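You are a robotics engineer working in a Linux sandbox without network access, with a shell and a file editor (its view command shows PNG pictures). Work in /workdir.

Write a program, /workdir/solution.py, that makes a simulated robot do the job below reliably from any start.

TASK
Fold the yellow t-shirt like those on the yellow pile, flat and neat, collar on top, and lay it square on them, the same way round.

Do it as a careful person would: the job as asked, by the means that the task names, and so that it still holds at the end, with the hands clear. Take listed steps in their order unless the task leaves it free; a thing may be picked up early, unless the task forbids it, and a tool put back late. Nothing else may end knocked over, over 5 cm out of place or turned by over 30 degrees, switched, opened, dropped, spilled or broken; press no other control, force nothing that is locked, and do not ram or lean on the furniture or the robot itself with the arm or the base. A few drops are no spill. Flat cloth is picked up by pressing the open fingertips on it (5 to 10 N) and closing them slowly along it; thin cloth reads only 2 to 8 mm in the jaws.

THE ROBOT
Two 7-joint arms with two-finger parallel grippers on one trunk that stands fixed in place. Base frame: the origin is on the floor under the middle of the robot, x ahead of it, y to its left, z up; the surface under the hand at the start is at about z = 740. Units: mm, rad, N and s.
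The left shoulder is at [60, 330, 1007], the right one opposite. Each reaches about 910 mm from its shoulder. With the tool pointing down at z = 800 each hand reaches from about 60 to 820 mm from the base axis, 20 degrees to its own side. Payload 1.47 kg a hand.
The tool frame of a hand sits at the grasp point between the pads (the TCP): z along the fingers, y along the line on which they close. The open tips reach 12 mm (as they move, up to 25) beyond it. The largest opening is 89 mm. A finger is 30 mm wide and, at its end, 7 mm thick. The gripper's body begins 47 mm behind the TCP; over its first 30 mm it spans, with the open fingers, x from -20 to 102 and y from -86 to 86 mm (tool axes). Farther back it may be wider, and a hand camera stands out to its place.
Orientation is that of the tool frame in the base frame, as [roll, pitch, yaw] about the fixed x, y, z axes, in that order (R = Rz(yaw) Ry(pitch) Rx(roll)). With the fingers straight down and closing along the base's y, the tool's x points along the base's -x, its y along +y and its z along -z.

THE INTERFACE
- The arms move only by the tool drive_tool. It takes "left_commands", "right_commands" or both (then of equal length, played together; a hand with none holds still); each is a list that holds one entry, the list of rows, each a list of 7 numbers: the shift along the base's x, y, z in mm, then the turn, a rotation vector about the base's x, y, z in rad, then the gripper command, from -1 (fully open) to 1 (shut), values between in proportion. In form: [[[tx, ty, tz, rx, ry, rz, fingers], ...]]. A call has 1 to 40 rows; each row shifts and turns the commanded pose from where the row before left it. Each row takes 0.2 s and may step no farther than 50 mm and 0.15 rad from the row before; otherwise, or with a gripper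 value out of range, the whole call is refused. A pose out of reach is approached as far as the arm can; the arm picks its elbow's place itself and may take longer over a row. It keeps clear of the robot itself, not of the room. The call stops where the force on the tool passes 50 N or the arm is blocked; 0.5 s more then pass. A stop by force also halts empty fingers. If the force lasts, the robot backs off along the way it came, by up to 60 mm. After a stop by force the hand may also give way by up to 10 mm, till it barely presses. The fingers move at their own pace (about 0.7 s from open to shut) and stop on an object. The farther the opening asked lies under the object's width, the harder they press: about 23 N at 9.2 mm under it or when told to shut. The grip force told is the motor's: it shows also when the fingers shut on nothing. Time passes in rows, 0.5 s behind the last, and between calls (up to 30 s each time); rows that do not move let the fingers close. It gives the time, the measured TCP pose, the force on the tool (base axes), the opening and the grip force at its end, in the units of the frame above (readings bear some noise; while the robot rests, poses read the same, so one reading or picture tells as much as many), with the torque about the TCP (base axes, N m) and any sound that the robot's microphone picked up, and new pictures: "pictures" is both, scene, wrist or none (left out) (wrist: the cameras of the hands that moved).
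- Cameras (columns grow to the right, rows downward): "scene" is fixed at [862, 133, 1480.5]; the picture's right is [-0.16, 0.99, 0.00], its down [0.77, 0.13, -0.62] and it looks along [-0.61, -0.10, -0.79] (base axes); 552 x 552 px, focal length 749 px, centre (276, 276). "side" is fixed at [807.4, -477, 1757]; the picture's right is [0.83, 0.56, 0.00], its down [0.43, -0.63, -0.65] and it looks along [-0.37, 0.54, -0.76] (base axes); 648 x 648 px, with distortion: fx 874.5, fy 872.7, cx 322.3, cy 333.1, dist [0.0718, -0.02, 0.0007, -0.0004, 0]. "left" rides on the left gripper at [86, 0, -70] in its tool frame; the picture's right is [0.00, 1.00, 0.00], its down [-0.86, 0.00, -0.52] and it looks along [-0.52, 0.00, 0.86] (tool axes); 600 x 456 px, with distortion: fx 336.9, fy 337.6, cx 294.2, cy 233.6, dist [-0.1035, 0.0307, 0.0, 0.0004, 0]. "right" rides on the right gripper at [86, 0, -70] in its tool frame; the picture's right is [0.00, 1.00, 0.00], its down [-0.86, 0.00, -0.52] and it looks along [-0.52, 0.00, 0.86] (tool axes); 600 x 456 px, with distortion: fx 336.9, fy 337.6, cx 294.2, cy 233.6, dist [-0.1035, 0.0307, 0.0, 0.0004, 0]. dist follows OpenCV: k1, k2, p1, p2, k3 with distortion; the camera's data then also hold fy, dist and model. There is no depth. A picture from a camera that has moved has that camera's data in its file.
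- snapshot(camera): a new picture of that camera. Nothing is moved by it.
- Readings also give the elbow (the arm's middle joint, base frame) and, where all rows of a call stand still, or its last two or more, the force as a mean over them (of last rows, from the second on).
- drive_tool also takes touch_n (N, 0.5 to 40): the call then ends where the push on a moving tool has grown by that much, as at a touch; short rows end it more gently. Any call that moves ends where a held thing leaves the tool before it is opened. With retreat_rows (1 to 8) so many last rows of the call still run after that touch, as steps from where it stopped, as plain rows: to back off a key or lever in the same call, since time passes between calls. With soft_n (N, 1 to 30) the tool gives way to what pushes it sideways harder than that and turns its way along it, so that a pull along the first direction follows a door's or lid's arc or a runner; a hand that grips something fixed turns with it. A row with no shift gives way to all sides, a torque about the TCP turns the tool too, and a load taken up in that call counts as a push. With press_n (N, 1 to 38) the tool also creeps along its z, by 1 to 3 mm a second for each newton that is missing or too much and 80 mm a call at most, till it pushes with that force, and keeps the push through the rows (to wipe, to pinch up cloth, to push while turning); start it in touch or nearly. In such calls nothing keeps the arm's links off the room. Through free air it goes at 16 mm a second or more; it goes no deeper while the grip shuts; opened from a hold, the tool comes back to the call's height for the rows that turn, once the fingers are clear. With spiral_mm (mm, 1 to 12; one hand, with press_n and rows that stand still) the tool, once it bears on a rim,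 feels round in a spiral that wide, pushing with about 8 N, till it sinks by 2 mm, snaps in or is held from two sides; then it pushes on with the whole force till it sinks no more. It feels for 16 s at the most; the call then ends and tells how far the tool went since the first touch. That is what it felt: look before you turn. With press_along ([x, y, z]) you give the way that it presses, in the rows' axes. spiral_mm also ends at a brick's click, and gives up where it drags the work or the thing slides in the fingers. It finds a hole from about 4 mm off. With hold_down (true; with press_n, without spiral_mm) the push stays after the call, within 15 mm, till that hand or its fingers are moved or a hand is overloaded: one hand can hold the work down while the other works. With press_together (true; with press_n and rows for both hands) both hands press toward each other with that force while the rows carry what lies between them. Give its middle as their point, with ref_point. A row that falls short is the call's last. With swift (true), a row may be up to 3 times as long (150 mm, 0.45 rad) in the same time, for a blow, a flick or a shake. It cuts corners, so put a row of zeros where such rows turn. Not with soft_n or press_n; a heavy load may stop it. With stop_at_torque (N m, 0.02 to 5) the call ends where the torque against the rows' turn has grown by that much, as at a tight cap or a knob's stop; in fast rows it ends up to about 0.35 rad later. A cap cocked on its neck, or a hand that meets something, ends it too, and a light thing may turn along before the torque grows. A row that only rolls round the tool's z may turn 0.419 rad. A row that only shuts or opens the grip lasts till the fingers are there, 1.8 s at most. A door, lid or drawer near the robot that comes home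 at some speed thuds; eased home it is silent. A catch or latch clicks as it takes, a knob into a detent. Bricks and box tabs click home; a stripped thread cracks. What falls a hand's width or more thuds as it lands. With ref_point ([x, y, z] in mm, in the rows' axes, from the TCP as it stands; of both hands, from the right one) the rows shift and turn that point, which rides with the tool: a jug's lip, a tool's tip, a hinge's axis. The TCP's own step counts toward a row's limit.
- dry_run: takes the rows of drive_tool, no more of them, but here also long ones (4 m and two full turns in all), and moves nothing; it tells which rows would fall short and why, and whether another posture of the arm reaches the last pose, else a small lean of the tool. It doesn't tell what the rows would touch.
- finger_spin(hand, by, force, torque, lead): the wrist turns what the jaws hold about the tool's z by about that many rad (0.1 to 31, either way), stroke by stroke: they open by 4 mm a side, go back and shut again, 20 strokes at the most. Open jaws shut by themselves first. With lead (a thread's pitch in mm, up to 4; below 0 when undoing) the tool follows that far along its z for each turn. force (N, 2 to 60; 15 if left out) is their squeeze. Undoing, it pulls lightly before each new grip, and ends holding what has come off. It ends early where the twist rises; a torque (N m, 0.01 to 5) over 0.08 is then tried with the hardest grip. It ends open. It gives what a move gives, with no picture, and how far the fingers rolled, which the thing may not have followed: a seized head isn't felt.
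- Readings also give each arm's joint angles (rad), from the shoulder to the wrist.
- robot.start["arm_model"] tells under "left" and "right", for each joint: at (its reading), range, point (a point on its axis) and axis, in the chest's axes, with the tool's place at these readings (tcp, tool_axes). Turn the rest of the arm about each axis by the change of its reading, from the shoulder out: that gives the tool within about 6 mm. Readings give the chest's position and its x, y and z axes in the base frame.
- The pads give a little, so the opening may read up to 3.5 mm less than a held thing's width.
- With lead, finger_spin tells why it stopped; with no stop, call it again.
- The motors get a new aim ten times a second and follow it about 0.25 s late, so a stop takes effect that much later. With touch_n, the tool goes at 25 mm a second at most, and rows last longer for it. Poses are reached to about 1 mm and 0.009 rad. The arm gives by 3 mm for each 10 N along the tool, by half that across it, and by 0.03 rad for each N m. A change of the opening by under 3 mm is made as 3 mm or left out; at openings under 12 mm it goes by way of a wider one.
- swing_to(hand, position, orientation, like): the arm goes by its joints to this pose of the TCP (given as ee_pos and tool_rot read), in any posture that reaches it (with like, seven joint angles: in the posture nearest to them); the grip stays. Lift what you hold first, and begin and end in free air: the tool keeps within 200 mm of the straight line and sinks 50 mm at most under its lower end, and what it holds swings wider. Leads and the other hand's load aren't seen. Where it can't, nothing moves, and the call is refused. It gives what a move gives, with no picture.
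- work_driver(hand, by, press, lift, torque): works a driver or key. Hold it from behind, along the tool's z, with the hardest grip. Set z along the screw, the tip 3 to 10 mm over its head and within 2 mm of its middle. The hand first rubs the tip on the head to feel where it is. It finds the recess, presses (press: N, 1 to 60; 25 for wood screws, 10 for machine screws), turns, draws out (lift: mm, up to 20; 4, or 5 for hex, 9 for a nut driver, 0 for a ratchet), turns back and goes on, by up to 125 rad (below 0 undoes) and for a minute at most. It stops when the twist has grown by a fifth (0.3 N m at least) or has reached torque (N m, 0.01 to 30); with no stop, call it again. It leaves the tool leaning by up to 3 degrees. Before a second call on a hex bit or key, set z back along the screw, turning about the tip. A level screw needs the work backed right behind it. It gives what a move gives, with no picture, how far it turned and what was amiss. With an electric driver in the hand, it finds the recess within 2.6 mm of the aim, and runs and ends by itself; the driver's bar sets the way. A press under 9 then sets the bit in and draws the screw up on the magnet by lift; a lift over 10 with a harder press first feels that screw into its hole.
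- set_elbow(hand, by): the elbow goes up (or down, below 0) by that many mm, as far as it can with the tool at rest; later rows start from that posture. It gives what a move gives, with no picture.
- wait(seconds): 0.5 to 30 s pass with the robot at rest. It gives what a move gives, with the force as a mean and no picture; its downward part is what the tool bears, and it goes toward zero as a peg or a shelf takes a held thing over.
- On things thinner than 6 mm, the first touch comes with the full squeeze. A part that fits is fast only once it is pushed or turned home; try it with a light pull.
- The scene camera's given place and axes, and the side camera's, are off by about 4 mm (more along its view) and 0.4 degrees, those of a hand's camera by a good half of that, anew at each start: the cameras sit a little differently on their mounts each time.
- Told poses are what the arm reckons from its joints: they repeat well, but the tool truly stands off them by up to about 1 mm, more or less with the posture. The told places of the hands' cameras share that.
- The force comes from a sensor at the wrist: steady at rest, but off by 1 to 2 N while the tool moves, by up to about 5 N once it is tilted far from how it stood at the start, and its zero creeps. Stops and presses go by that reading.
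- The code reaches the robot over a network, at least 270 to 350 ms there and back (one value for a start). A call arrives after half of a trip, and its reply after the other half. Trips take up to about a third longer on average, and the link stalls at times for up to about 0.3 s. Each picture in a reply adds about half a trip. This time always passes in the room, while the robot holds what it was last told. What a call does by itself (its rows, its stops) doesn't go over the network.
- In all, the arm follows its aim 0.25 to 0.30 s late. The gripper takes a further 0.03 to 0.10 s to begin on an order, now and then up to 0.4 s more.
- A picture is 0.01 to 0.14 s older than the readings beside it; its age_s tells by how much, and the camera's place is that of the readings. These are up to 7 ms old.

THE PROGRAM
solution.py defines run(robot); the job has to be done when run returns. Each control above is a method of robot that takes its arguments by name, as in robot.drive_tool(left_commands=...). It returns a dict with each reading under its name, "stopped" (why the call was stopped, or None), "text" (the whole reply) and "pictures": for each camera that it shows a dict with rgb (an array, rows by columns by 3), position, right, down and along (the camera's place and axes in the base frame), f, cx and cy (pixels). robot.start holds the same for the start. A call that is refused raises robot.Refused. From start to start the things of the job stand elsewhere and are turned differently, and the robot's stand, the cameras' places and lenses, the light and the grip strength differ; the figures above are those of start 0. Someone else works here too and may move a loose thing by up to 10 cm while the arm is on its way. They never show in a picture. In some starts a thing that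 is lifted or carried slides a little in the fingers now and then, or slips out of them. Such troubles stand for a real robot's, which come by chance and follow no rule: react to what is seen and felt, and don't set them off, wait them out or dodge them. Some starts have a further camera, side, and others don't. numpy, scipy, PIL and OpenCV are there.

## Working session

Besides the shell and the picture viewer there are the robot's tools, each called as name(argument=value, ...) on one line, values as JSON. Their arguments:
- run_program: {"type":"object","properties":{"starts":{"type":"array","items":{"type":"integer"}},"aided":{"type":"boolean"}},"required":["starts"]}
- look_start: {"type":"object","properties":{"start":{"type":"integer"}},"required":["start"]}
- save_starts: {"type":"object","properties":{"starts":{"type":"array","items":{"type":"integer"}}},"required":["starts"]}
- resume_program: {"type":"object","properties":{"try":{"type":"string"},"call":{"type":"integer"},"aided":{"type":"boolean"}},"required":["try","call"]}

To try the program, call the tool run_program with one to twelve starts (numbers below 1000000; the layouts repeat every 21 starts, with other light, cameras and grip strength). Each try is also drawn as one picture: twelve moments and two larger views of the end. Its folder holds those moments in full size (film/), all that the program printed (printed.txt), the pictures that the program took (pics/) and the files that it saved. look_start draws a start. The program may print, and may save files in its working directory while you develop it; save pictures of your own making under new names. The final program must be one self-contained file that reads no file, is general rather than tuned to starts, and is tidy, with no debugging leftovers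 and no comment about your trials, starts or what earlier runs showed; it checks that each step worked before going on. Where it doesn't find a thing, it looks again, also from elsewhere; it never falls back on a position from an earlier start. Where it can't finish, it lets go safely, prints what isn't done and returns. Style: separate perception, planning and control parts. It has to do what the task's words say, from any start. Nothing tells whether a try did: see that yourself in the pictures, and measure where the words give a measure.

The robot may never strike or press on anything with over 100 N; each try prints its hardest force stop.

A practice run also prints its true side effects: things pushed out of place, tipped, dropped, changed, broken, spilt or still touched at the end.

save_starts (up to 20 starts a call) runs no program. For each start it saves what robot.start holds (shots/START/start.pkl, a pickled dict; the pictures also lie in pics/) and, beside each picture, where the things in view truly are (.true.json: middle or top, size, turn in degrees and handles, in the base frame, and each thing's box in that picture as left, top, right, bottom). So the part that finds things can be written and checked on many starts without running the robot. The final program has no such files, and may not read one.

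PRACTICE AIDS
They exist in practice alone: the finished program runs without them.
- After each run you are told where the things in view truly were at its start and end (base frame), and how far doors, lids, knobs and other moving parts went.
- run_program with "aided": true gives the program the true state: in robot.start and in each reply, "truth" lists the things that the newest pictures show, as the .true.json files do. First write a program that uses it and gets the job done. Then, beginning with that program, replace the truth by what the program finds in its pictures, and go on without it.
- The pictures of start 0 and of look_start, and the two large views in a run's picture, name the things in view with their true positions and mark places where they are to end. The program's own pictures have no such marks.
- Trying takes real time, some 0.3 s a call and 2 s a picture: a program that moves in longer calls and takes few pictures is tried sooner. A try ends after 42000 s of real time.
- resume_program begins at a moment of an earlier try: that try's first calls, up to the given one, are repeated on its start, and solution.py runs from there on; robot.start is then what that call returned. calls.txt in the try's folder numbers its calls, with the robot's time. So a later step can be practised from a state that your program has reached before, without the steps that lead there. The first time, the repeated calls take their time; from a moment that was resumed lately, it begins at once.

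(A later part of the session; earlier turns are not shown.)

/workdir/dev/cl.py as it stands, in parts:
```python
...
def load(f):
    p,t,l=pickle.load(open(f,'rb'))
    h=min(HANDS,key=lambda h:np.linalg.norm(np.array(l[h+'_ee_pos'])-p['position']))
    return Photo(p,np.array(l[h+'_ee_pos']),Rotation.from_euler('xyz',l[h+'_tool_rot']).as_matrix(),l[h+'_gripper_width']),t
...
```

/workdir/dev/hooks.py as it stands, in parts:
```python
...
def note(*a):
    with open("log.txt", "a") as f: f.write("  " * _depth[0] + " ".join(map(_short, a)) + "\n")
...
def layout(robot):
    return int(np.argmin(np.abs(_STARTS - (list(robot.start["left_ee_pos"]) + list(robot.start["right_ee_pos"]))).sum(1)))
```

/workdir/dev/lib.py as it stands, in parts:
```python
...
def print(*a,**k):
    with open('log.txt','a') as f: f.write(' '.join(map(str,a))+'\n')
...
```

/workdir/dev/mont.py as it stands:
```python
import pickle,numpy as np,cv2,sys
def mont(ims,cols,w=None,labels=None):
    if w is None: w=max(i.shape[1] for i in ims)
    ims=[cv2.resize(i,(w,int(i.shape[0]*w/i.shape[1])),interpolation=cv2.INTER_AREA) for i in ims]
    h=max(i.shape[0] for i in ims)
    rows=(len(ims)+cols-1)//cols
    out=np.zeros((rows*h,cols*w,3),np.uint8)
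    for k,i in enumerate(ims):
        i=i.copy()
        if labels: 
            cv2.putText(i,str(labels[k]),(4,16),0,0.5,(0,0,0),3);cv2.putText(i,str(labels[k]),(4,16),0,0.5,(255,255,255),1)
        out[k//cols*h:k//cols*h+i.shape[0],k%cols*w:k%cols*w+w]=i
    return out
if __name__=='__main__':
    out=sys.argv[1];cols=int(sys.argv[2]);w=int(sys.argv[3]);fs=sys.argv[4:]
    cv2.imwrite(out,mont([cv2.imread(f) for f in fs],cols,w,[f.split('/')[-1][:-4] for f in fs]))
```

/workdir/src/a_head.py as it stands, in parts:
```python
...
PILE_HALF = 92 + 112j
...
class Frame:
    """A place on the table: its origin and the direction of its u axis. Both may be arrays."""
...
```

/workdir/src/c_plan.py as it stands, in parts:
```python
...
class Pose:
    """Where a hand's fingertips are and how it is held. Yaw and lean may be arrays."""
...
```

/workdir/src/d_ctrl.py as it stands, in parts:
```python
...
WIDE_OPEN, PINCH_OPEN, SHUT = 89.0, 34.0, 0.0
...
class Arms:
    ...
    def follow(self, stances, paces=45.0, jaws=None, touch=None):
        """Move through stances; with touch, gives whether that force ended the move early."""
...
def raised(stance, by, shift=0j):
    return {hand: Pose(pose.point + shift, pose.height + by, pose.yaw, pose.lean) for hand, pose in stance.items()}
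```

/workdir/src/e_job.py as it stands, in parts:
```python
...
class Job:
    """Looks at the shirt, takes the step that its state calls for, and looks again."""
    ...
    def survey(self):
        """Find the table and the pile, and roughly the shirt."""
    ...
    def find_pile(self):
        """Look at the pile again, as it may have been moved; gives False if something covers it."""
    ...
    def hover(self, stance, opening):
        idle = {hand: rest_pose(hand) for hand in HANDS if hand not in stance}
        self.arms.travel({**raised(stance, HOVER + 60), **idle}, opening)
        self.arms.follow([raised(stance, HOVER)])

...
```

```bash
cd /workdir && ls dev runs && cat dev/hooks.py dev/v4.py dev/sum.sh dev/sheet.py dev/cache.py dev/cl.py dev/show.py dev/fin.py dev/build.sh
```

```text
dev:
build.sh
cache.py
cl.py
e1.py
e2.py
e3.py
e4.py
e5.py
e6.py
feas.py
fin.py
hooks.py
lay.py
lib.py
mock.py
mock_script.py
mont.py
msum.sh
ov.py
pl.py
sheet.py
show.py
src_v1
src_v2
sum.sh
t16.py
t2.py
t3.py
t4.py
t5.py
t6.py
t7.py
t8.py
t_pile.py
t_see.py
t_tip.py
v0.py
v1.py
v2.py
v3.py
v4.py

runs:
002_start1
003_start0
004_start0
004_start11
004_start8
004_start9
005_start0
005_start1
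005_start13
005_start16
005_start17
005_start18
005_start5
005_start7
006_start5
007_start1
008_start1
009_start0
009_start10
009_start12
009_start13
009_start15
009_start17
009_start18
009_start19
009_start2
009_start3
009_start4
009_start6
010_start0
010_start1
010_start13
010_start15
010_start16
010_start17
010_start18
010_start2
010_start3
010_start5
010_start7
010_start8
011_start0
011_start1
011_start10
011_start13
011_start16
011_start17
011_start18
011_start2
011_start3
011_start5
011_start7
011_start8
012_start7
013_start7
014_start0
014_start1
014_start10
014_start13
014_start15
014_start17
014_start18
014_start3
014_start4
014_start5
014_start6
014_start9

# ---------------- development tracing (not part of the final program)
import pickle, time, traceback, functools
np.set_printoptions(precision=1, suppress=True, linewidth=200)
_t0 = time.time(); _depth = [0]; _n = [0]; _calls = [0]
def _short(v):
    if isinstance(v, (complex, np.complexfloating)): return f"({v.real:.2f},{v.imag:.2f})" if abs(v) < 3 else f"({v.real:.0f},{v.imag:.0f})"
    if isinstance(v, (float, np.floating)): return f"{v:.2f}"
    if isinstance(v, Pose): return f"P[{_short(complex(v.point))} h{v.height:.0f} yaw{np.degrees(np.angle(v.yaw)):.0f} lean{abs(v.lean):.2f}@{np.degrees(np.angle(v.lean)):.0f}]"
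    if isinstance(v, Frame) and np.ndim(v.origin) == 0: return f"F[{_short(complex(v.origin))} {np.degrees(np.angle(v.turn)):.0f}]"
    if isinstance(v, dict): return "{" + " ".join(f"{str(k)[:1]}:{_short(x)}" for k, x in v.items()) + "}"
    if isinstance(v, (list, tuple)): return "[" + " ".join(_short(x) for x in v[:8]) + "]"
    if isinstance(v, np.ndarray): return _short(list(v)) if v.size <= 8 and v.ndim == 1 else (_short(v.item()) if v.ndim == 0 else f"arr{v.shape}")
    if isinstance(v, (str, int, bool, type(None), np.integer, np.bool_)): return str(v)
    return type(v).__name__
def note(*a):
    with open("log.txt", "a") as f: f.write("  " * _depth[0] + " ".join(map(_short, a)) + "\n")
class _Robot:
    def __init__(s, r): s._r = r; s.start = r.start; s.Refused = r.Refused; s.last = r.start
    def __getattr__(s, name):
        def call(**kw):
            _calls[0] += 1
            r = getattr(s._r, name)(**kw)
            if name == "snapshot":
                _n[0] += 1; cam = kw["camera"]
                pickle.dump((r["pictures"][cam], r.get("truth"), {k: v for k, v in s.last.items() if k not in ("pictures", "truth")}), open(f"p{_n[0]:02d}_{cam}.pkl", "wb"))
                t = r.get("truth") or []
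                t = t["things"] if isinstance(t, dict) else t
                note(f"#{_calls[0]} snap p{_n[0]:02d}_{cam}", *[f"open={x.get('lies_open')}" for x in t if "school" in x["name"]])
            elif "t" in r:
                s.last = r
                n = max([len(v[0]) for k, v in kw.items() if k.endswith("commands")] + [0])
                odd = [l for l in r["text"].split("\n") if any(w in l for w in ("short", "sound", "heard", "reach", "clear"))]
                note(f"#{_calls[0]} {name[:5]}{n} t={r['t']:.1f}/{time.time()-_t0:.0f}", *[f"{h[0]}:{np.array(r[h+'_ee_pos'])}F{np.array(r[h+'_force'])}w{r[h+'_gripper_width']} J{np.array(r[h+'_joint angles'])[[2,4,5,6]]} ey{r[h+'_elbow'][1]:.0f}" for h in HANDS if h + "_commands" in kw or kw.get("hand") == h], "STOP " + str(r["stopped"]) if r["stopped"] else "", " ".join(odd)[:300])
            return r
        return call
def _traced(f, label):
    @functools.wraps(f)
    def g(s, *a, **k):
        note(">", label, *a, *[f"{x}={_short(y)}" for x, y in k.items()]); _depth[0] += 1
        try: r = f(s, *a, **k)
        except Exception as e:
            note("!!", label, repr(e)); raise
        finally: _depth[0] -= 1
        if r is not None and not isinstance(r, (Photo, Cloth)): note("<", label, r)
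        return r
    return g
for _k, _f in list(vars(Job).items()):
    if callable(_f) and not _k.startswith("_") and not isinstance(_f, staticmethod) and _k not in ("photo_of", "holds", "inset", "pile_in", "hover", "far_tips", "next_folds", "advance", "lay"): setattr(Job, _k, _traced(_f, _k))
_run = run
def run(robot):
    key = int(abs(robot.start["left_ee_pos"][0] * 10 + robot.start["right_ee_pos"][1] * 10))
    if "variant" in globals(): variant(robot)
    try: _run(_Robot(robot))
    except Exception: note(traceback.format_exc()); print("EXC", traceback.format_exc()[-160:])
_STARTS = np.array([[401, 231, 1080, 443, -136, 998], [379, 101, 1090, 358, -160, 1088], [547, 342, 1029, 442, -138, 1001], [420, 193, 1037, 426, -180, 1047], [408, 494, 1028, 462, 25, 1088], [420, 194, 1034, 438, -148, 1031], [346, 407, 1105, 459, 59, 1032], [355, 164, 1091, 451, -101, 1050], [478, 430, 1000, 382, -82, 1059], [424, 510, 1106, 462, 22, 1012], [348, 483, 1100, 463, 21, 1087], [416, 487, 1094, 462, -22, 1059], [404, 449, 1105, 388, 46, 1093], [420, 193, 1062, 432, -165, 1028], [432, 482, 1048, 389, 43, 1049], [384, 516, 1074, 461, 41, 1013], [390, 250, 1105, 378, -100, 1092], [528, 10, 1041, 449, -452, 1001], [459, 59, 1007, 476, -460, 1065], [396, 473, 1088, 463, 10, 1065]])
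def layout(robot):
    return int(np.argmin(np.abs(_STARTS - (list(robot.start["left_ee_pos"]) + list(robot.start["right_ee_pos"]))).sum(1)))
def variant(robot):
    k=layout(robot)
    P.update(rounds=9, halt=True)
    if k in (1,13): P["one_side"]=6.0
    if k in (9,): P["one_cross"]=-1.0
    if k in (10,): P["one_carry"]=-1.0
    note("variant",P["one_side"],P["one_cross"],P["one_carry"])
for d in $(ls -d runs/$1_start* | sort -V); do echo -n "${d##*start}: "; grep -E "variant|^ *way |^ *tips |^form|^ *folds|^ *delivery|!! (take|spread|fold|deliver|let_go|look|fetch|find_pile|push)|> fetch|> push|^ *top |Error" $d/log.txt | grep -v "snap" | sed -E 's/^ +//; s/way //; s/shoulders/sh/; s/delivery /d/; s/folds /f/; s/left/L/; s/right/R/; s/Setback//; s/([0-9]\.[0-9])[0-9]+/\1/g; s/the shirt has been //; s/^form$/|/; s/^form/|/; s/; the commanded.*//; s/a move was stopped: stopped in//; s/F\[\(([-0-9]+),([-0-9]+)\) ([-0-9]+)\]/@\3/g; s/ None//' | tr '\n' ';' | cut -c1-${2:-520}; echo " $(grep -oE 't=[0-9.]+/[0-9]+' $d/log.txt | tail -1)"; done
"""sheet.py RUN cols width sel : top views of chosen pictures (sel: 'look' = last picture of every look, or index list into those)"""
import sys,pickle,glob,re,os
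sys.path.insert(0,'dev')
from lib import ortho,TZ
from mont import mont
import numpy as np,cv2
run,cols,w,sel=sys.argv[1],int(sys.argv[2]),int(sys.argv[3]),[int(x) for x in sys.argv[4].split(',')]
H=int(sys.argv[5]) if len(sys.argv)>5 else 300
only=sys.argv[6].split(',') if len(sys.argv)>6 else None
ims=[];lab=[]
for d in sorted(glob.glob(f'runs/{run}_start*'),key=lambda s:int(s.split('start')[1])):
    if only and d.split('start')[1] not in only: continue
    groups=[];ind=None;var=''
    for l in open(d+'/log.txt'):
        i=len(l)-len(l.lstrip())
        if l.startswith('variant'): var=l[8:].strip()
        if ind is not None and i<=ind: ind=None
        if re.match(r'\s*> (look|inspect|lies_on_pile)\b',l) and ind is None: groups.append([]);ind=i
        elif ind is not None and 'snap' in l: groups[-1].append(l.split()[2])
    for k in sel:
        if not -len(groups)<=k<len(groups) or not groups[k]: continue
        im=None;c=None
        for n in groups[k]:
            p,t,l=pickle.load(open(f'{d}/{n}.pkl','rb'))
            s=[x for x in (t['things'] if isinstance(t,dict) else t or []) if 'school' in x['name']]
            if c is None:
                if s: c=s[0]['centre']
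                else:
                    o=ortho(p,TZ+4,150,1100,-750,800,4.).astype(float);m=(o[...,0]>1.5*o[...,2])&(o[...,1]>.72*o[...,0]);n_,lb,st,ce=cv2.connectedComponentsWithStats(m.astype(np.uint8));j=1+np.argmax(st[1:,4]);c=[1100-4*ce[j,1],800-4*ce[j,0]]
            o=ortho(p,TZ+4,c[0]-H,c[0]+H,c[1]-H,c[1]+H,2*H/w)[...,::-1].copy()
            im=o if im is None else np.where((im.max(-1,keepdims=True)<70),o,im)
        if s:
            for j,q in enumerate(s[0]['own_corners']+[s[0]['neck']]):
                u=(int((c[1]+H-q[1])*w/2/H),int((c[0]+H-q[0])*w/2/H));cv2.circle(im,u,2,(0,0,255),-1);cv2.putText(im,'0123n'[j],u,0,.45,(0,0,0),1)
        ims.append(im);lab.append(f"s{d.split('start')[1]} L{k} {var} {s[0].get('lies_open','') if s else ''}")
cv2.imwrite('view/a.png',mont(ims,cols,w,lab))
"""cache every look of the given runs as (name, Cloth, truth, rgb) in /tmp/looks.pkl"""
exec(open('dev/cl.py').read())
import os
old=pickle.load(open('/tmp/looks.pkl','rb')) if os.path.exists('/tmp/looks.pkl') else {}
for run in sys.argv[1:]:
  for d in sorted(glob.glob(f'runs/{run}_start*')):
    try: W=world(d)
    except Exception as e: continue
    if W[1] is None: continue
    L=looks(d)
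    for k in range(1,len(L)):
        if not L[k]: continue
        c,ph=cloth(d,k,W)
        if not c.found: continue
        t=load(L[k][0])[1];s=[x for x in things(t or []) if 'school' in x['name']]
        v={a:b for a,b in vars(c).items() if a not in('tree','depths')};v['mask']=np.packbits(c.mask)
        old[f'{run}/{d.split("start")[1]}/{k}']=(v,s[0] if s else None,L[k])
pickle.dump(old,open('/tmp/looks.pkl','wb'));print(len(old))
"""shared loader for offline work on a run's looks"""
import sys,pickle,glob,time,re
sys.path.insert(0,'dev')
exec(''.join(open(f).read() for f in sorted(glob.glob('src/[a-c]_*.py'))))
from mont import mont
def note(*a): pass
def load(f):
    p,t,l=pickle.load(open(f,'rb'))
    h=min(HANDS,key=lambda h:np.linalg.norm(np.array(l[h+'_ee_pos'])-p['position']))
    return Photo(p,np.array(l[h+'_ee_pos']),Rotation.from_euler('xyz',l[h+'_tool_rot']).as_matrix(),l[h+'_gripper_width']),t
def things(t): return t['things'] if isinstance(t,dict) else t
def looks(d):
    groups=[];ind=None
    for l in open(d+'/log.txt'):
        i=len(l)-len(l.lstrip())
        if ind is not None and i<=ind: ind=None
        if re.match(r'\s*> (look|inspect|lies_on_pile)\b',l) and ind is None: groups.append([]);ind=i
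        elif ind is not None and 'snap' in l: groups[-1].append(d+'/'+l.split()[2]+'.pkl')
    return groups
def world(d):
    T=Table();pile=None
    for f in sorted(glob.glob(d+'/p0[1-5]*.pkl')):
        p=load(f)[0];T.add(p.top_view(0))
        if p.eye[2]<1230 and pile is None: pile=(find_piles(p,T)+[None])[0]
    return T,pile
def cloth(d,k,W=None):
    T,pile=W or world(d);ph=[load(f)[0] for f in looks(d)[k]]
    for p in ph: T.add(p.top_view(0))
    return Cloth(ph,T,pile),ph
def draw(ph,F,half,s,lines=(),dots=(),c0=0,h=4):
    L=c0+np.arange(-half.real,half.real,1/s)[None,:]+1j*np.arange(half.imag,-half.imag,-1/s)[:,None]
    im=cv2.remap(ph.rgb,ph.pixels(in_space(F.world(L),h)),None,cv2.INTER_CUBIC).clip(0,255).astype(np.uint8)[...,::-1].copy()
    px=lambda z:np.stack([(F.local(z)-c0+half).real*s,(-(F.local(z)-c0)+half*1).imag*s],-1).round().astype(np.int32)
    for l,col in lines: cv2.polylines(im,[px(l)],False,col,1)
    for z in dots: cv2.circle(im,tuple(map(int,px(z))),3,(0,0,255),-1)
    return im
def cached():
    out={}
    for n,(v,t,f) in pickle.load(open('/tmp/looks.pkl','rb')).items():
        c=Cloth.__new__(Cloth);c.__dict__.update(v);c.mask=np.unpackbits(v['mask'])[:MAP.size].reshape(MAP_SHAPE)>0;c.depths=depth_in(c.mask);c.tree=cKDTree(pairs(c.outline));out[n]=(c,t,f)
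    return out
"""show.py cols width half names... : cached looks as top views"""
exec(open('dev/cl.py').read())
C=pickle.load(open('/tmp/looks.pkl','rb'));cols,w,H=map(int,sys.argv[1:4]);ims=[];lab=[]
for n in sys.argv[4:]:
    v,t,f=C[n];F=Frame(v['middle'],-1j)
    im=draw(load(f[0])[0],F,H+1j*H,w/2/H,dots=[complex(*q[:2]) for q in t['own_corners']+[t['neck']]] if t else [])
    ims.append(im);lab.append(n+(f" {t['lies_open']}" if t else ''))
cv2.imwrite('view/a.png',mont(ims,cols,w,lab))
"""fin.py dirs... : every look of the packet and the inspection, close up"""
exec(open('dev/cl.py').read())
ims=[];lab=[]
for d in sys.argv[2:]:
    d='runs/'+d;W=world(d);L=looks(d)
    for k in map(int,sys.argv[1].split(',')):
        if not -len(L)<=k<len(L) or not L[k]: continue
        ph,t=load(L[k][0]);s=[x for x in things(t or []) if 'school' in x['name']]
        c,_=cloth(d,k,W);rim=np.append(box(PILE_HALF),PILE_HALF)
        if ph.eye[2]<1230: ims.append(draw(ph,W[1],170+170j,1.4,[(W[1].world(rim),(255,255,255))],h=58,dots=[complex(*q[:2]) for q in s[0]['own_corners']+[s[0]['neck']]] if s else []))
        else: ims.append(draw(ph,Frame(c.middle,-1j),238+238j,1.,h=10))
        lab.append(d[5:]+f' {k}')
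cv2.imwrite('view/a.png',mont(ims,4,476,lab))
#!/bin/bash
cd /workdir
if [ "$1" = final ]; then cat src/[a-e]_*.py > solution.py; else cat src/[a-e]_*.py dev/hooks.py $1 > solution.py; fi
python -m py_compile solution.py && wc -l solution.py
```

```bash
cd /workdir && bash dev/sum.sh 014 220 | cut -c1-1500
```

```text
0: variant 1.2 3.0 3.0;|;tips 0.9 @-105;|;hem 4.5 @60;|;hem 4.8 @-173;|;hem 5.2 @-173;|;tips 1.1 @90;|;sh 3.9 @-165;|;hem 3.2 @60;sh 5.3 @-8;| @63 439.1 {};f[1.9 0.4] [2 1];!! take ('moved');!! fold ('moved');|;
 t=413.6/3947
1: variant 6.0 3.0 3.0;|;tips 0.4 @82;|;hem 3.4 @180;|;hem 3.8 @180;|;hem 3.8 @180;|;tips 0.4 @-105;|;sh 2.1 @60;|;tips 0.4 @82;|;sh 3.8 @-150;| @-151 430.9 {};f[0.7 6.5] [1 2];!! take ('a pinch took no cloth');!! fold ('a 
 t=477.2/4396
3: variant 1.2 3.0 3.0;|;tips 1.1 @-90;|;hem 8.9 @45;|;hem 7.2 @-173;|;hem 7.8 @-173;|;tips 2.0 @-98;|;tips 1.9 @-90;|;tips 1.8 @-90;|;tips 1.9 @-90;|;tips 2.0 @-98;
 t=464.0/4473
4: variant 1.2 3.0 3.0;|;tips 3.2 @-90;|;hem inf;tips 5.0 @-90;|;tips 4.5 @-90;|;tips 5.1 @-90;|;tips 4.2 @-90;|;tips 4.8 @-90;|;tips 4.3 @-90;|;tips 5.0 @-90;|;tips 4.0 @-90;
 t=585.0/5373
5: variant 1.2 3.0 3.0;|;tips 0.3 @-67;|;hem 4.4 @7;|;hem 5.3 @7;|;hem 5.3 @7;sh 3.1 @90;| @92 432.0 {};f[0.3 0.6] [1 1];| @92 435.1 {-1: 91};f[0.3] [1];| @93 436.8 {-1: 91, 1: 95};f[1.1] [1];| @95 208.3 {-1: 94, 1: 99};d[i
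 t=379.4/3695
6: variant 1.2 3.0 3.0;|;tips 1.3 @82;|;tips 1.5 @-98;|;sh 7.0 @-135;|;hem 6.1 @-158;| @-158 430.5 {};f[1.0 1.4] [1 2];|;
 t=308.3/3383
9: variant 1.2 -1.0 3.0;|;tips 1.3 @-112;|;hem 4.2 @-165;|;hem 5.6 @-165;|;hem 5.3 @-165;|;tips 2.2 @-90;|;sh 5.0 @60;|;tips 2.2 @-90;|;sh 4.9 @60;|;hem 4.6 @-165;sh 5.5 @-165;
 t=558.1/5193
10: variant 1.2 3.0 -1.0;|;tips 1.4 @75;|;hem 3.9 @60;|;hem 3.7 @-135;sh 3.1 @-128;|;!! take ('the R hand fell short of its goal');!! spread ('the R hand fell short of its goal');|;!! take Refused('it found no there; nothing
 t=401.4/2909
13: variant 6.0 3.0 3.0;|;tips 0.4 @105;|;hem 1.6 @30;|;hem 4.2 @180;|;hem 3.9 @180;sh 2.3 @45;|;hem 1.7 @30;| @29 416.4 {};f[0.8 0.3] [1 1];| @22 421.6 {1: 91};f[0.3] [1];| @20 421.6 {1: 100, -1: 86};f[1.4] [1];| @23 212.7 
 t=418.8/4275
15: variant 1.2 3.0 3.0;|;tips 0.8 @75;|;hem 8.0 @-165;|;hem 8.3 @-165;|;hem 7.6 @-165;|;tips 1.0 @82;|;sh 6.8 @-128;| @-129 427.5 {};f[1.9 1.3] [2 2];| @-128 424.3 {1: 91};f[1.3] [2];|;
 t=470.3/4453
17: variant 1.2 3.0 3.0;|;tips 0.2 @-60;|;tips 0.6 @82;|;tips 0.5 @82;|;tips 0.5 @82;|;tips 0.5 @82;|;tips 0.5 @82;|;tips 0.5 @82;|;tips 0.5 @82;|;tips 0.6 @82;
 t=532.6/5379
18: variant 1.2 3.0 3.0;|;tips 1.0 @-90;|;hem 7.3 @90;|;hem 9.7 @-90;|;tips 0.8 @-90;|;sh 4.9 @-8;|;hem 10.1 @-90;|;hem 9.9 @-90;sh 8.7 @-173;|;hem inf;sh 7.7 @-8;|;hem 9.3 @-90;
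 t=596.7/5059
```

```bash
cd /workdir && python dev/sheet.py 014 8 240 1,2,3,4,5,6,7,8 300 5,10,13,15,17,18 && cp view/a.png view/b.png && python dev/fin.py -4,-3,-2,-1 014_start13 014_start5 && (python dev/cache.py 014 > /tmp/cache.out 2>&1 &)
```

```text
(no output)
```

View /workdir/view/b.png

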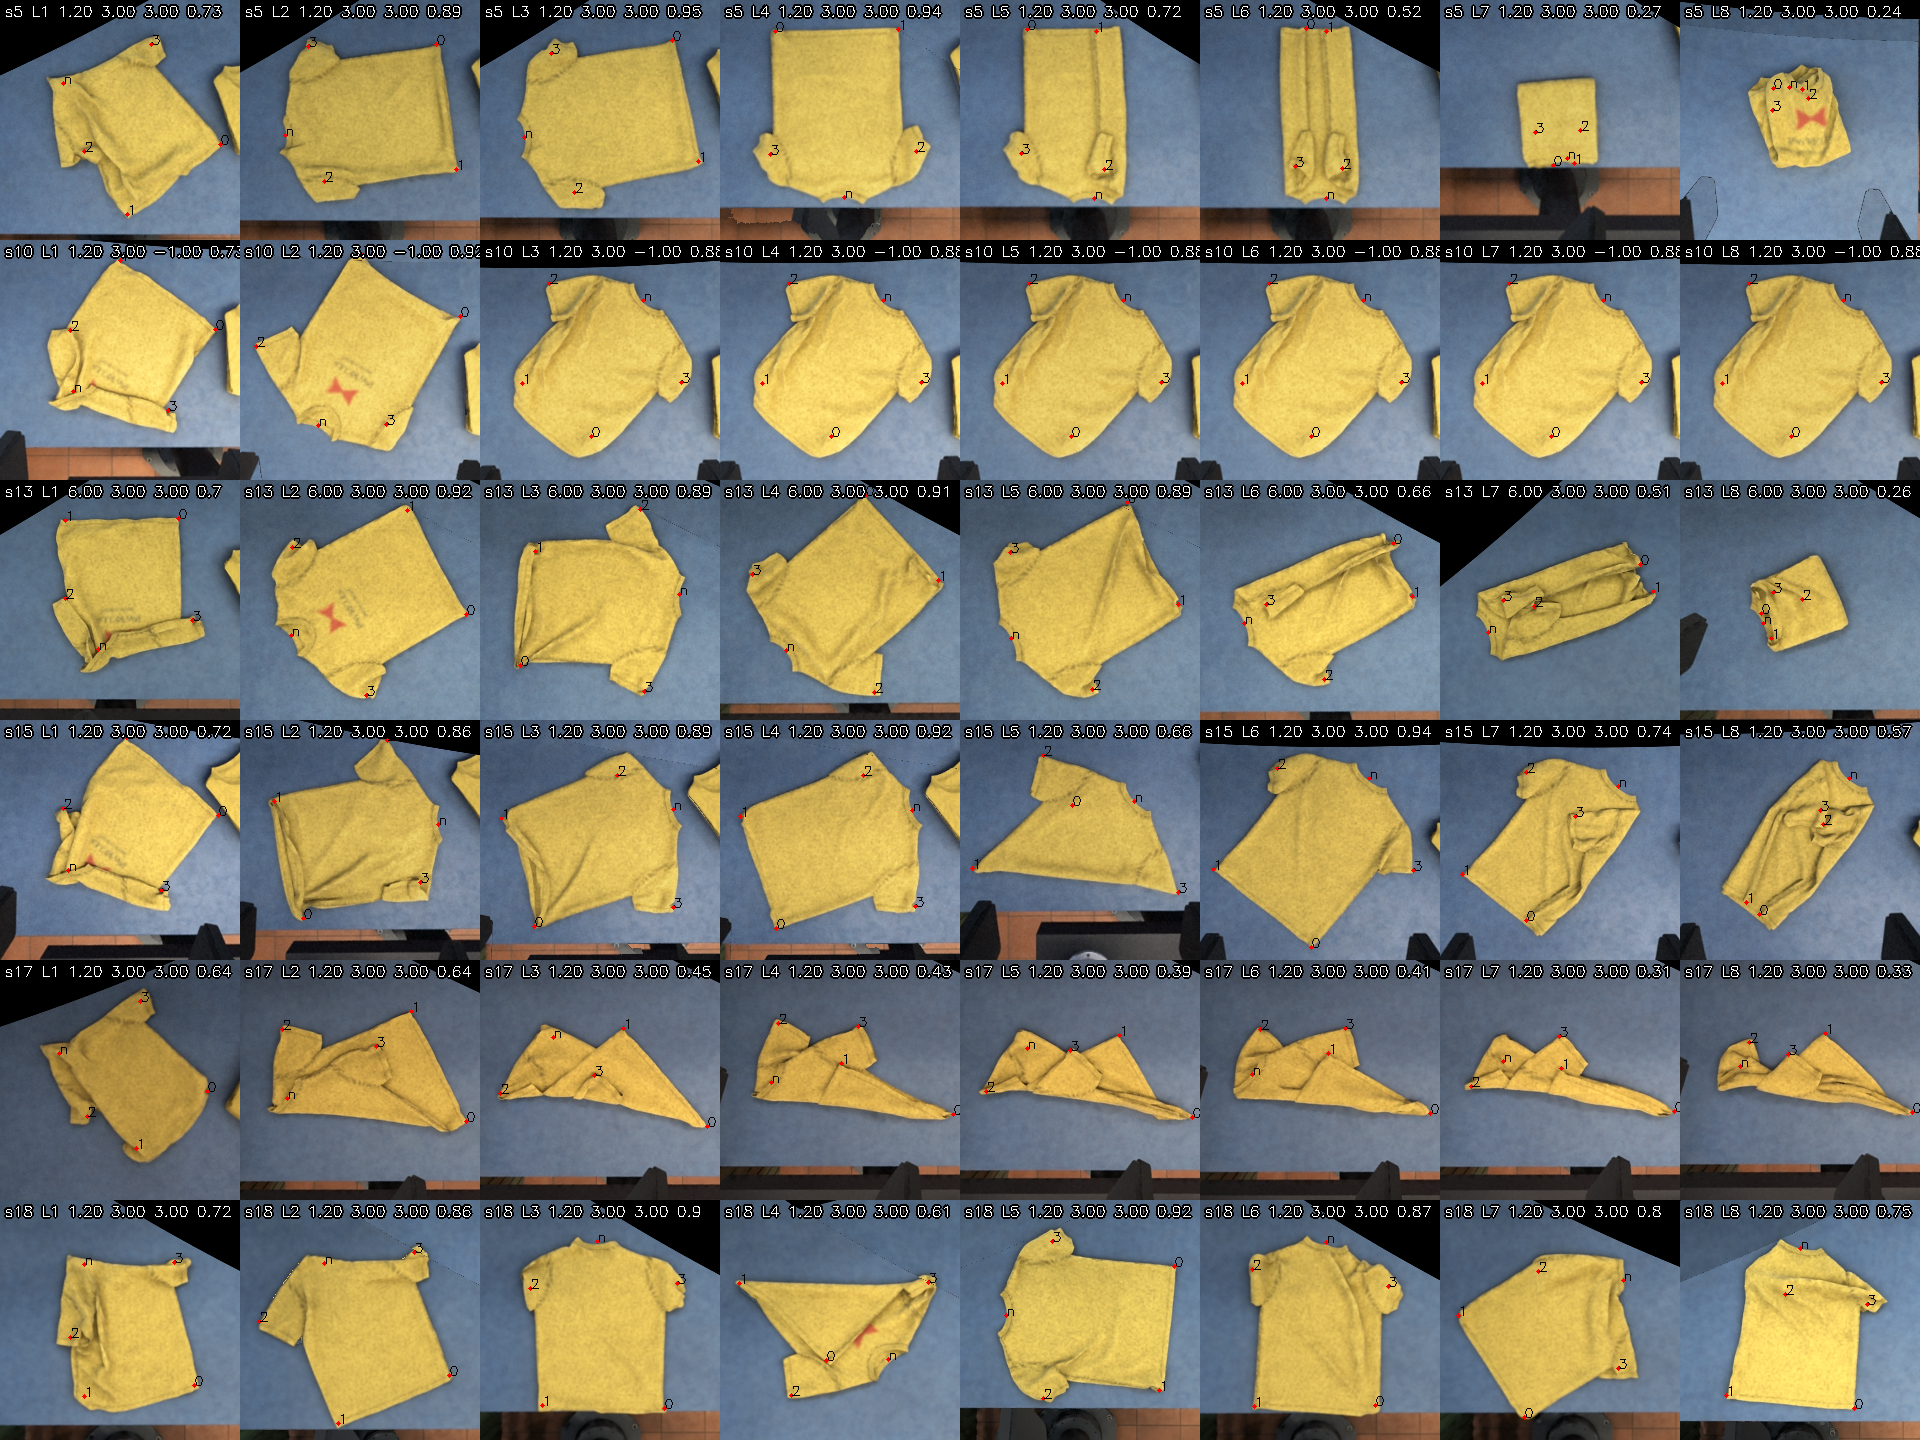

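View /workdir/view/a.png

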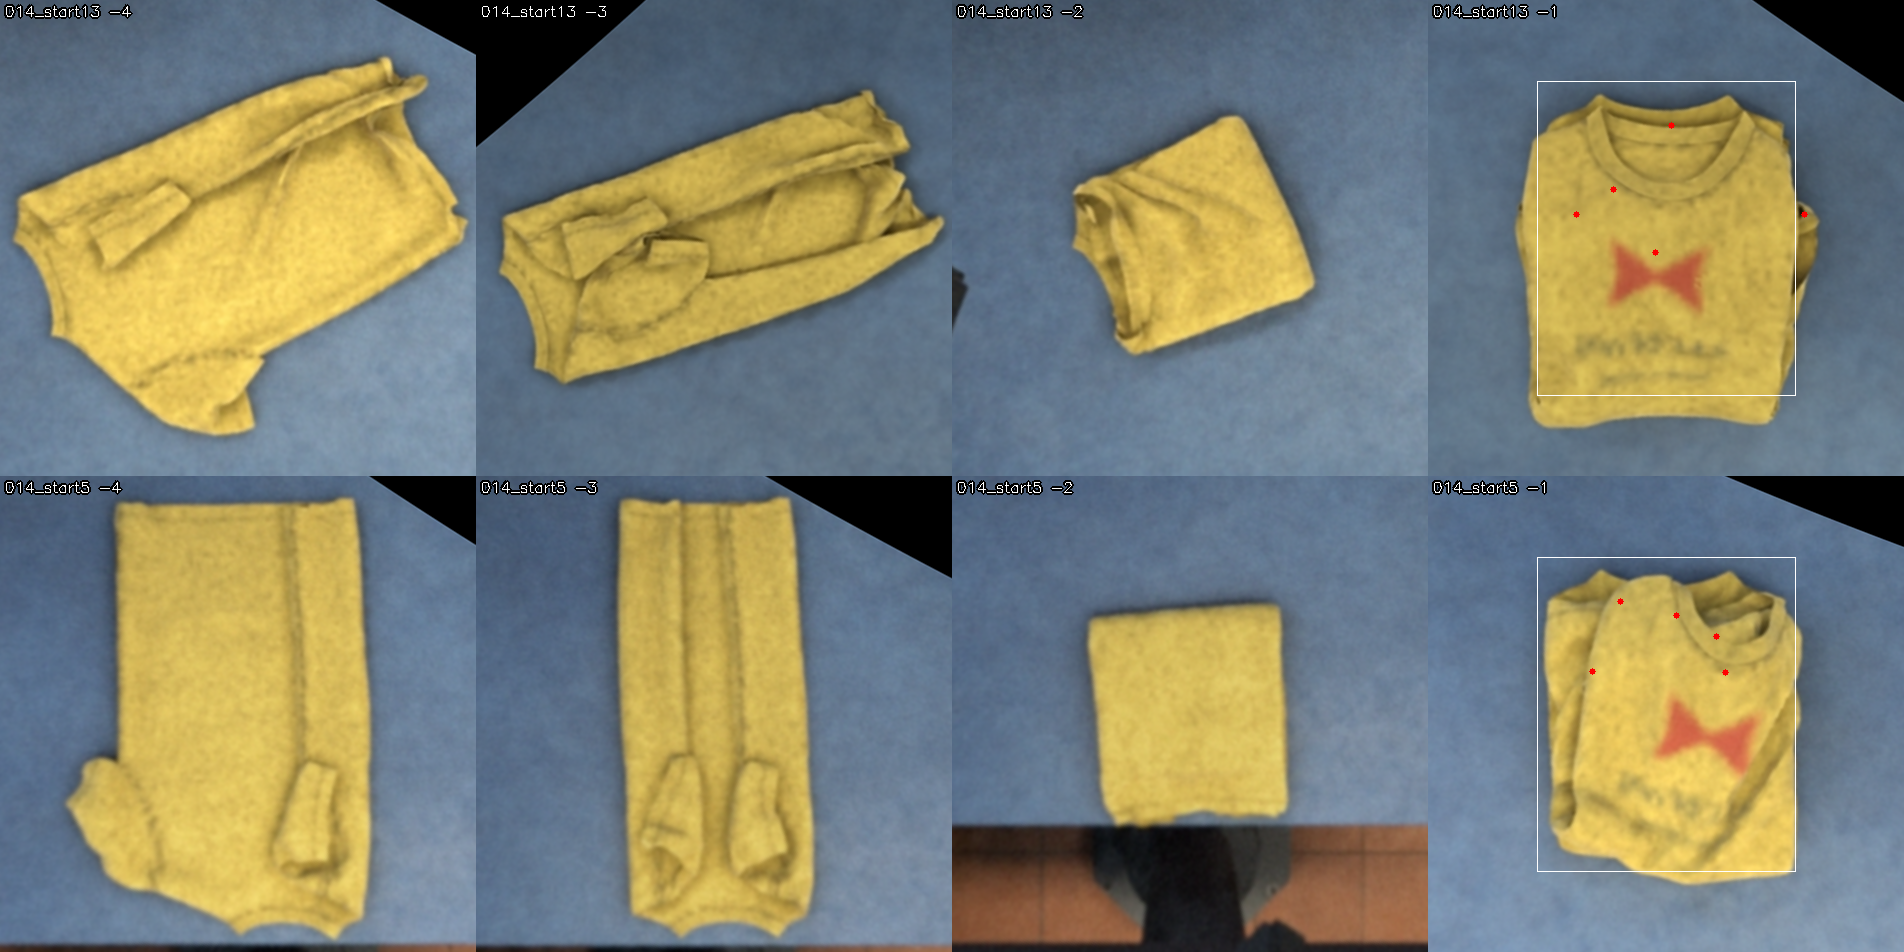

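```bash
cd /workdir && grep -n -A40 "> deliver" runs/014_start5/log.txt | cut -c1-260 | head -50; ls runs/014_start5 runs/014_start5/film | head -80; python - <<'E'
import pickle,json
p,t,l=pickle.load(open('runs/014_start5/p01_left.pkl','rb'))
print(json.dumps(t)[:2500])
p,t,l=pickle.load(open('runs/014_start5/p02_right.pkl','rb'))
print(json.dumps(t)[:2500])
E
```

```text
219:> deliver Form
220-  delivery [inf inf 3.15]
221-  > take {r:P[(523,20) h0 yaw95 lean0.20@95]} 50.00 20.00
222-    #136 drive12 t=340.1/3247 l:[ 357.4  329.6 1145.3]F[0.3 0.  0.3]w49.9 J[ 0.3  0.2  1.6 -0.3] ey232 r:[522.5  13.4 937.8]F[0.3 0.  0. ]w49.9 J[ 0.   0.2  1.  -1.2] ey-256  
223-    #137 drive2 t=342.1/3248 r:[523.6  15.8 876.1]F[0.5 0.2 0. ]w49.9 J[ 0.   0.2  0.8 -1.2] ey-244  
224-    #138 snap p34_right open=0.27
225-    changed 0.00
226-    #139 drive1 t=343.9/3250 r:[523.2  14.4 830.6]F[ 0.5  0.1 -0.3]w49.9 J[ 0.   0.2  0.7 -1.2] ey-236  
227-    #140 drive5 t=346.5/3261 r:[524.3  15.3 786.9]F[0.5 0.1 0.1]w49.9 J[ 0.   0.3  0.6 -1.3] ey-223  
228-    #141 drive12 t=355.4/3423 r:[524.7  16.4 770.4]F[-1.2 -0.2  6.1]w8.4 J[ 0.   0.3  0.6 -1.3] ey-220  
229-  #142 drive32 t=362.8/3535 r:[ 760.5 -335.2 1021.3]F[ 0.5 -0.2 -0.9]w4.3 J[-0.3  0.2  1.1 -1.7] ey-309  
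230-  > pile_moved {r:(-0,-190)}
231-    #143 snap p35_right open=0.1
232-    piles []
233-  < pile_moved False
234-  #144 drive21 t=368.3/3631 r:[ 567.5 -397.2  825. ]F[1.2 0.3 0.4]w4.3 J[-0.4  0.1  0.5 -1.7] ey-316  
235-  #145 drive3 t=369.9/3659 r:[ 551.4 -401.6  825.5]F[0.7 0.2 0.1]w33.6 J[-0.4  0.1  0.5 -1.7] ey-320  
236-  #146 drive6 t=372.0/3688 r:[ 520.6 -411.3  935. ]F[ 0.6  0.2 -0.3]w33.6 J[-0.4 -0.1  0.8 -1.7] ey-343  
237-< deliver True
238-> lies_on_pile
239-  #147 drive12 t=375.3/3691 l:[ 357.4  329.4 1145.3]F[-0.2  0.3  0.3]w88.8 J[ 0.3  0.2  1.6 -0.3] ey231 r:[ 591.4 -368.9 1085.7]F[0.4 0.  0.3]w88.3 J[-0.3 -0.   1.   0. ] ey-338  
240-  #148 drive1 t=376.4/3692 r:[ 591.9 -368.7 1085.9]F[ 0.5  0.1 -0.1]w88.3 J[-0.3 -0.   1.   0. ] ey-338  
241-  #149 snap p36_right open=0.24
242-  #150 drive3 t=378.4/3695 l:[ 358.   330.4 1145. ]F[0.4 0.6 0.3]w88.8 J[ 0.3  0.2  1.6 -0.3] ey231 r:[ 590.7 -369.3 1215.2]F[ 0.9  0.  -0.3]w88.3 J[-0.3  0.   1.4 -0. ] ey-335  
243-  #151 drive1 t=379.4/3695 r:[ 590.6 -369.3 1215.2]F[ 0.6  0.1 -0.1]w88.3 J[-0.3  0.   1.4 -0. ] ey-335  
244-  #152 snap p37_right open=0.24
245-< lies_on_pile False
runs/014_start5:
calls.txt
film
film.png
log.txt
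p01_left.pkl
p02_right.pkl
p03_right.pkl
p04_left.pkl
p05_left.pkl
p06_right.pkl
p07_right.pkl
p08_right.pkl
p09_left.pkl
p10_right.pkl
p11_right.pkl
p12_right.pkl
p13_left.pkl
p14_right.pkl
p15_right.pkl
p16_right.pkl
p17_left.pkl
p18_right.pkl
p19_right.pkl
p20_left.pkl
p21_right.pkl
p22_left.pkl
p23_right.pkl
p24_right.pkl
p25_left.pkl
p26_left.pkl
p27_right.pkl
p28_right.pkl
p29_left.pkl
p30_left.pkl
p31_right.pkl
p32_right.pkl
p33_left.pkl
p34_right.pkl
p35_right.pkl
p36_right.pkl
p37_right.pkl
pics
printed.txt
solution.py

runs/014_start5/film:
00_0s.png
01_22s.png
02_45s.png
03_72s.png
04_98s.png
05_124s.png
06_152s.png
07_183s.png
08_222s.png
09_280s.png
10_329s.png
11_380s.png
[{"name": "yellow school t-shirt", "centre": [529.0, 17.0, 766.0], "corners": [[640.0, -58.0, 747.0], [546.0, 130.0, 748.0], [413.0, 36.0, 745.0], [478.0, -70.0, 771.0]], "top_z": 813.0, "own_corners": [[547.0, 13.0, 741.0], [505.0, 65.0, 741.0], [478.0, 97.0, 745.0], [605.0, -46.0, 741.0]], "lies_open": 0.24, "neck": [511.0, 131.0, 741.0]}]
[{"name": "yellow school t-shirt", "centre": [529.0, 17.0, 766.0], "corners": [[640.0, -58.0, 747.0], [546.0, 130.0, 748.0], [413.0, 36.0, 745.0], [478.0, -70.0, 771.0]], "top_z": 813.0, "own_corners": [[547.0, 13.0, 741.0], [505.0, 65.0, 741.0], [478.0, 97.0, 745.0], [605.0, -46.0, 741.0]], "lies_open": 0.24, "neck": [511.0, 131.0, 741.0]}]
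```

```bash
cd /workdir && cat shots/5/pics/*scene*.true.json | head -c 2500; echo; python - <<'E'
import pickle,cv2,numpy as np
ims=[]
for f in ('p34_right','p35_right'):
    p,t,l=pickle.load(open(f'runs/014_start5/{f}.pkl','rb'));ims.append(p['rgb'][...,::-1])
cv2.imwrite('view/a.png',np.hstack(ims))
E
```

```text
{"time_s": 0.0, "things": [{"name": "yellow school t-shirt", "centre": [529.0, 17.0, 766.0], "corners": [[640.0, -58.0, 747.0], [546.0, 130.0, 748.0], [413.0, 36.0, 745.0], [478.0, -70.0, 771.0]], "top_z": 813.0, "own_corners": [[547.0, 13.0, 741.0], [505.0, 65.0, 741.0], [478.0, 97.0, 745.0], [605.0, -46.0, 741.0]], "lies_open": 0.24, "neck": [511.0, 131.0, 741.0], "box": [228, 409, 458, 552]}, {"name": "folded yellow t-shirt", "centre": [649.0, -370.0, 771.0], "size": [189.0, 229.0, 21.0], "yaw": -73.0, "tilt": 0, "foot_top_z": [761.0, 782.0]}, {"name": "folded yellow t-shirt", "centre": [651.0, -374.0, 750.0], "size": [189.0, 229.0, 21.0], "yaw": -75.0, "tilt": 0, "foot_top_z": [738.0, 762.0]}]}
```

View /workdir/view/a.png

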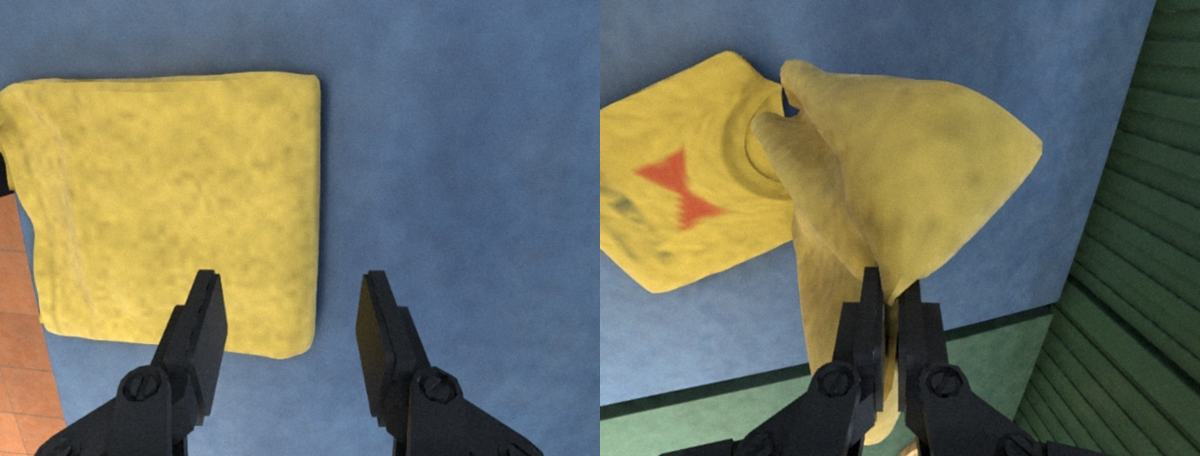

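```bash
cd /workdir && cat > dev/v5.py <<'E'
def _push(job, way, dist, lean=0.15, turn=0.0, hand="right"):
    pile=job.plan.pile; d=pile.turn*way
    half=PILE_HALF.real if abs(way.real)>.5 else PILE_HALF.imag
    pose=lambda s,h,a=0: Pose(pile.origin+d*s, h, -d, d*lean)
    st={hand:pose(-half-15-30,4-12.4)}
    job.hover(st,WIDE_OPEN)
    job.arms.follow([raised(st,30),st],[20,8])
    r=job.arms.follow([{hand:pose(-half-15+dist,4-12.4)}],5,touch=14)
    note("pushed",r)
    p=job.arms.pose(hand)
    job.arms.follow([raised({hand:p},0,-d*25),raised({hand:p},120,-d*25)],[10,30])
    job.plan.pile=Frame(pile.origin+d*dist,pile.turn)
    job.find_pile(); note("pile",job.plan.pile,"meant",pile.origin+d*dist)
def _run(robot):
    job=Job(robot); job.survey(); job.find_pile(); note("pile",job.plan.pile)
    if layout(robot)==12:
        _push(job,1+0j,200,hand="left"); _push(job,-1+0j,200)
    else:
        _push(job,-1+0j,100); _push(job,1+0j,100)
E
bash dev/build.sh dev/v5.py
```

```text
1511 solution.py
```

run_program(starts=[18,12], aided=true)

```text
start 18: the program ran to its end; ended at 47 s after 22 calls; force stops 0; side effects: school pile was pushed out of place; picture: runs/015_start18/film.png
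truly, at the start (base frame, mm): yellow school t-shirt middle [619.0, -165.0, 766.0], its own corners (two of the hem, then the upper outer ends) [[635.0, -176.0, 741.0], [614.0, -112.0, 741.0], [600.0, -72.0, 745.0], [668.0, -251.0, 741.0]], the middle of its top edge [642.0, -53.0, 741.0], 24% lying open; folded yellow t-shirt middle [660.0, -584.0, 771.0], turned -120.0 degrees; folded yellow t-shirt middle [653.0, -586.0, 750.0], turned -122.0 degrees
truly, at the end (base frame, mm): yellow school t-shirt middle [619.0, -165.0, 766.0], its own corners (two of the hem, then the upper outer ends) [[635.0, -176.0, 741.0], [614.0, -112.0, 741.0], [600.0, -72.0, 745.0], [668.0, -251.0, 741.0]], the middle of its top edge [642.0, -53.0, 741.0], 24% lying open
EXC           ~~~~~~~~~~~~^^
Refused: it found no way there; nothing moved

start 12: the program ran to its end; ended at 74 s after 29 calls; force stops 0; side effects: none; picture: runs/015_start12/film.png
truly, at the start (base frame, mm): yellow school t-shirt middle [516.0, 330.0, 766.0], its own corners (two of the hem, then the upper outer ends) [[534.0, 325.0, 741.0], [495.0, 379.0, 741.0], [469.0, 412.0, 745.0], [589.0, 263.0, 741.0]], the middle of its top edge [504.0, 444.0, 741.0], 24% lying open; folded yellow t-shirt middle [594.0, 60.0, 771.0], turned -78.0 degrees; folded yellow t-shirt middle [596.0, 58.0, 750.0], turned -81.0 degrees
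truly, at the end (base frame, mm): yellow school t-shirt middle [516.0, 330.0, 766.0], its own corners (two of the hem, then the upper outer ends) [[534.0, 325.0, 741.0], [495.0, 379.0, 741.0], [469.0, 412.0, 745.0], [589.0, 263.0, 741.0]], the middle of its top edge [504.0, 444.0, 741.0], 24% lying open; folded yellow t-shirt middle [592.0, 62.0, 771.0], turned -77.0 degrees; folded yellow t-shirt middle [594.0, 69.0, 750.0], turned -77.0 degrees
```

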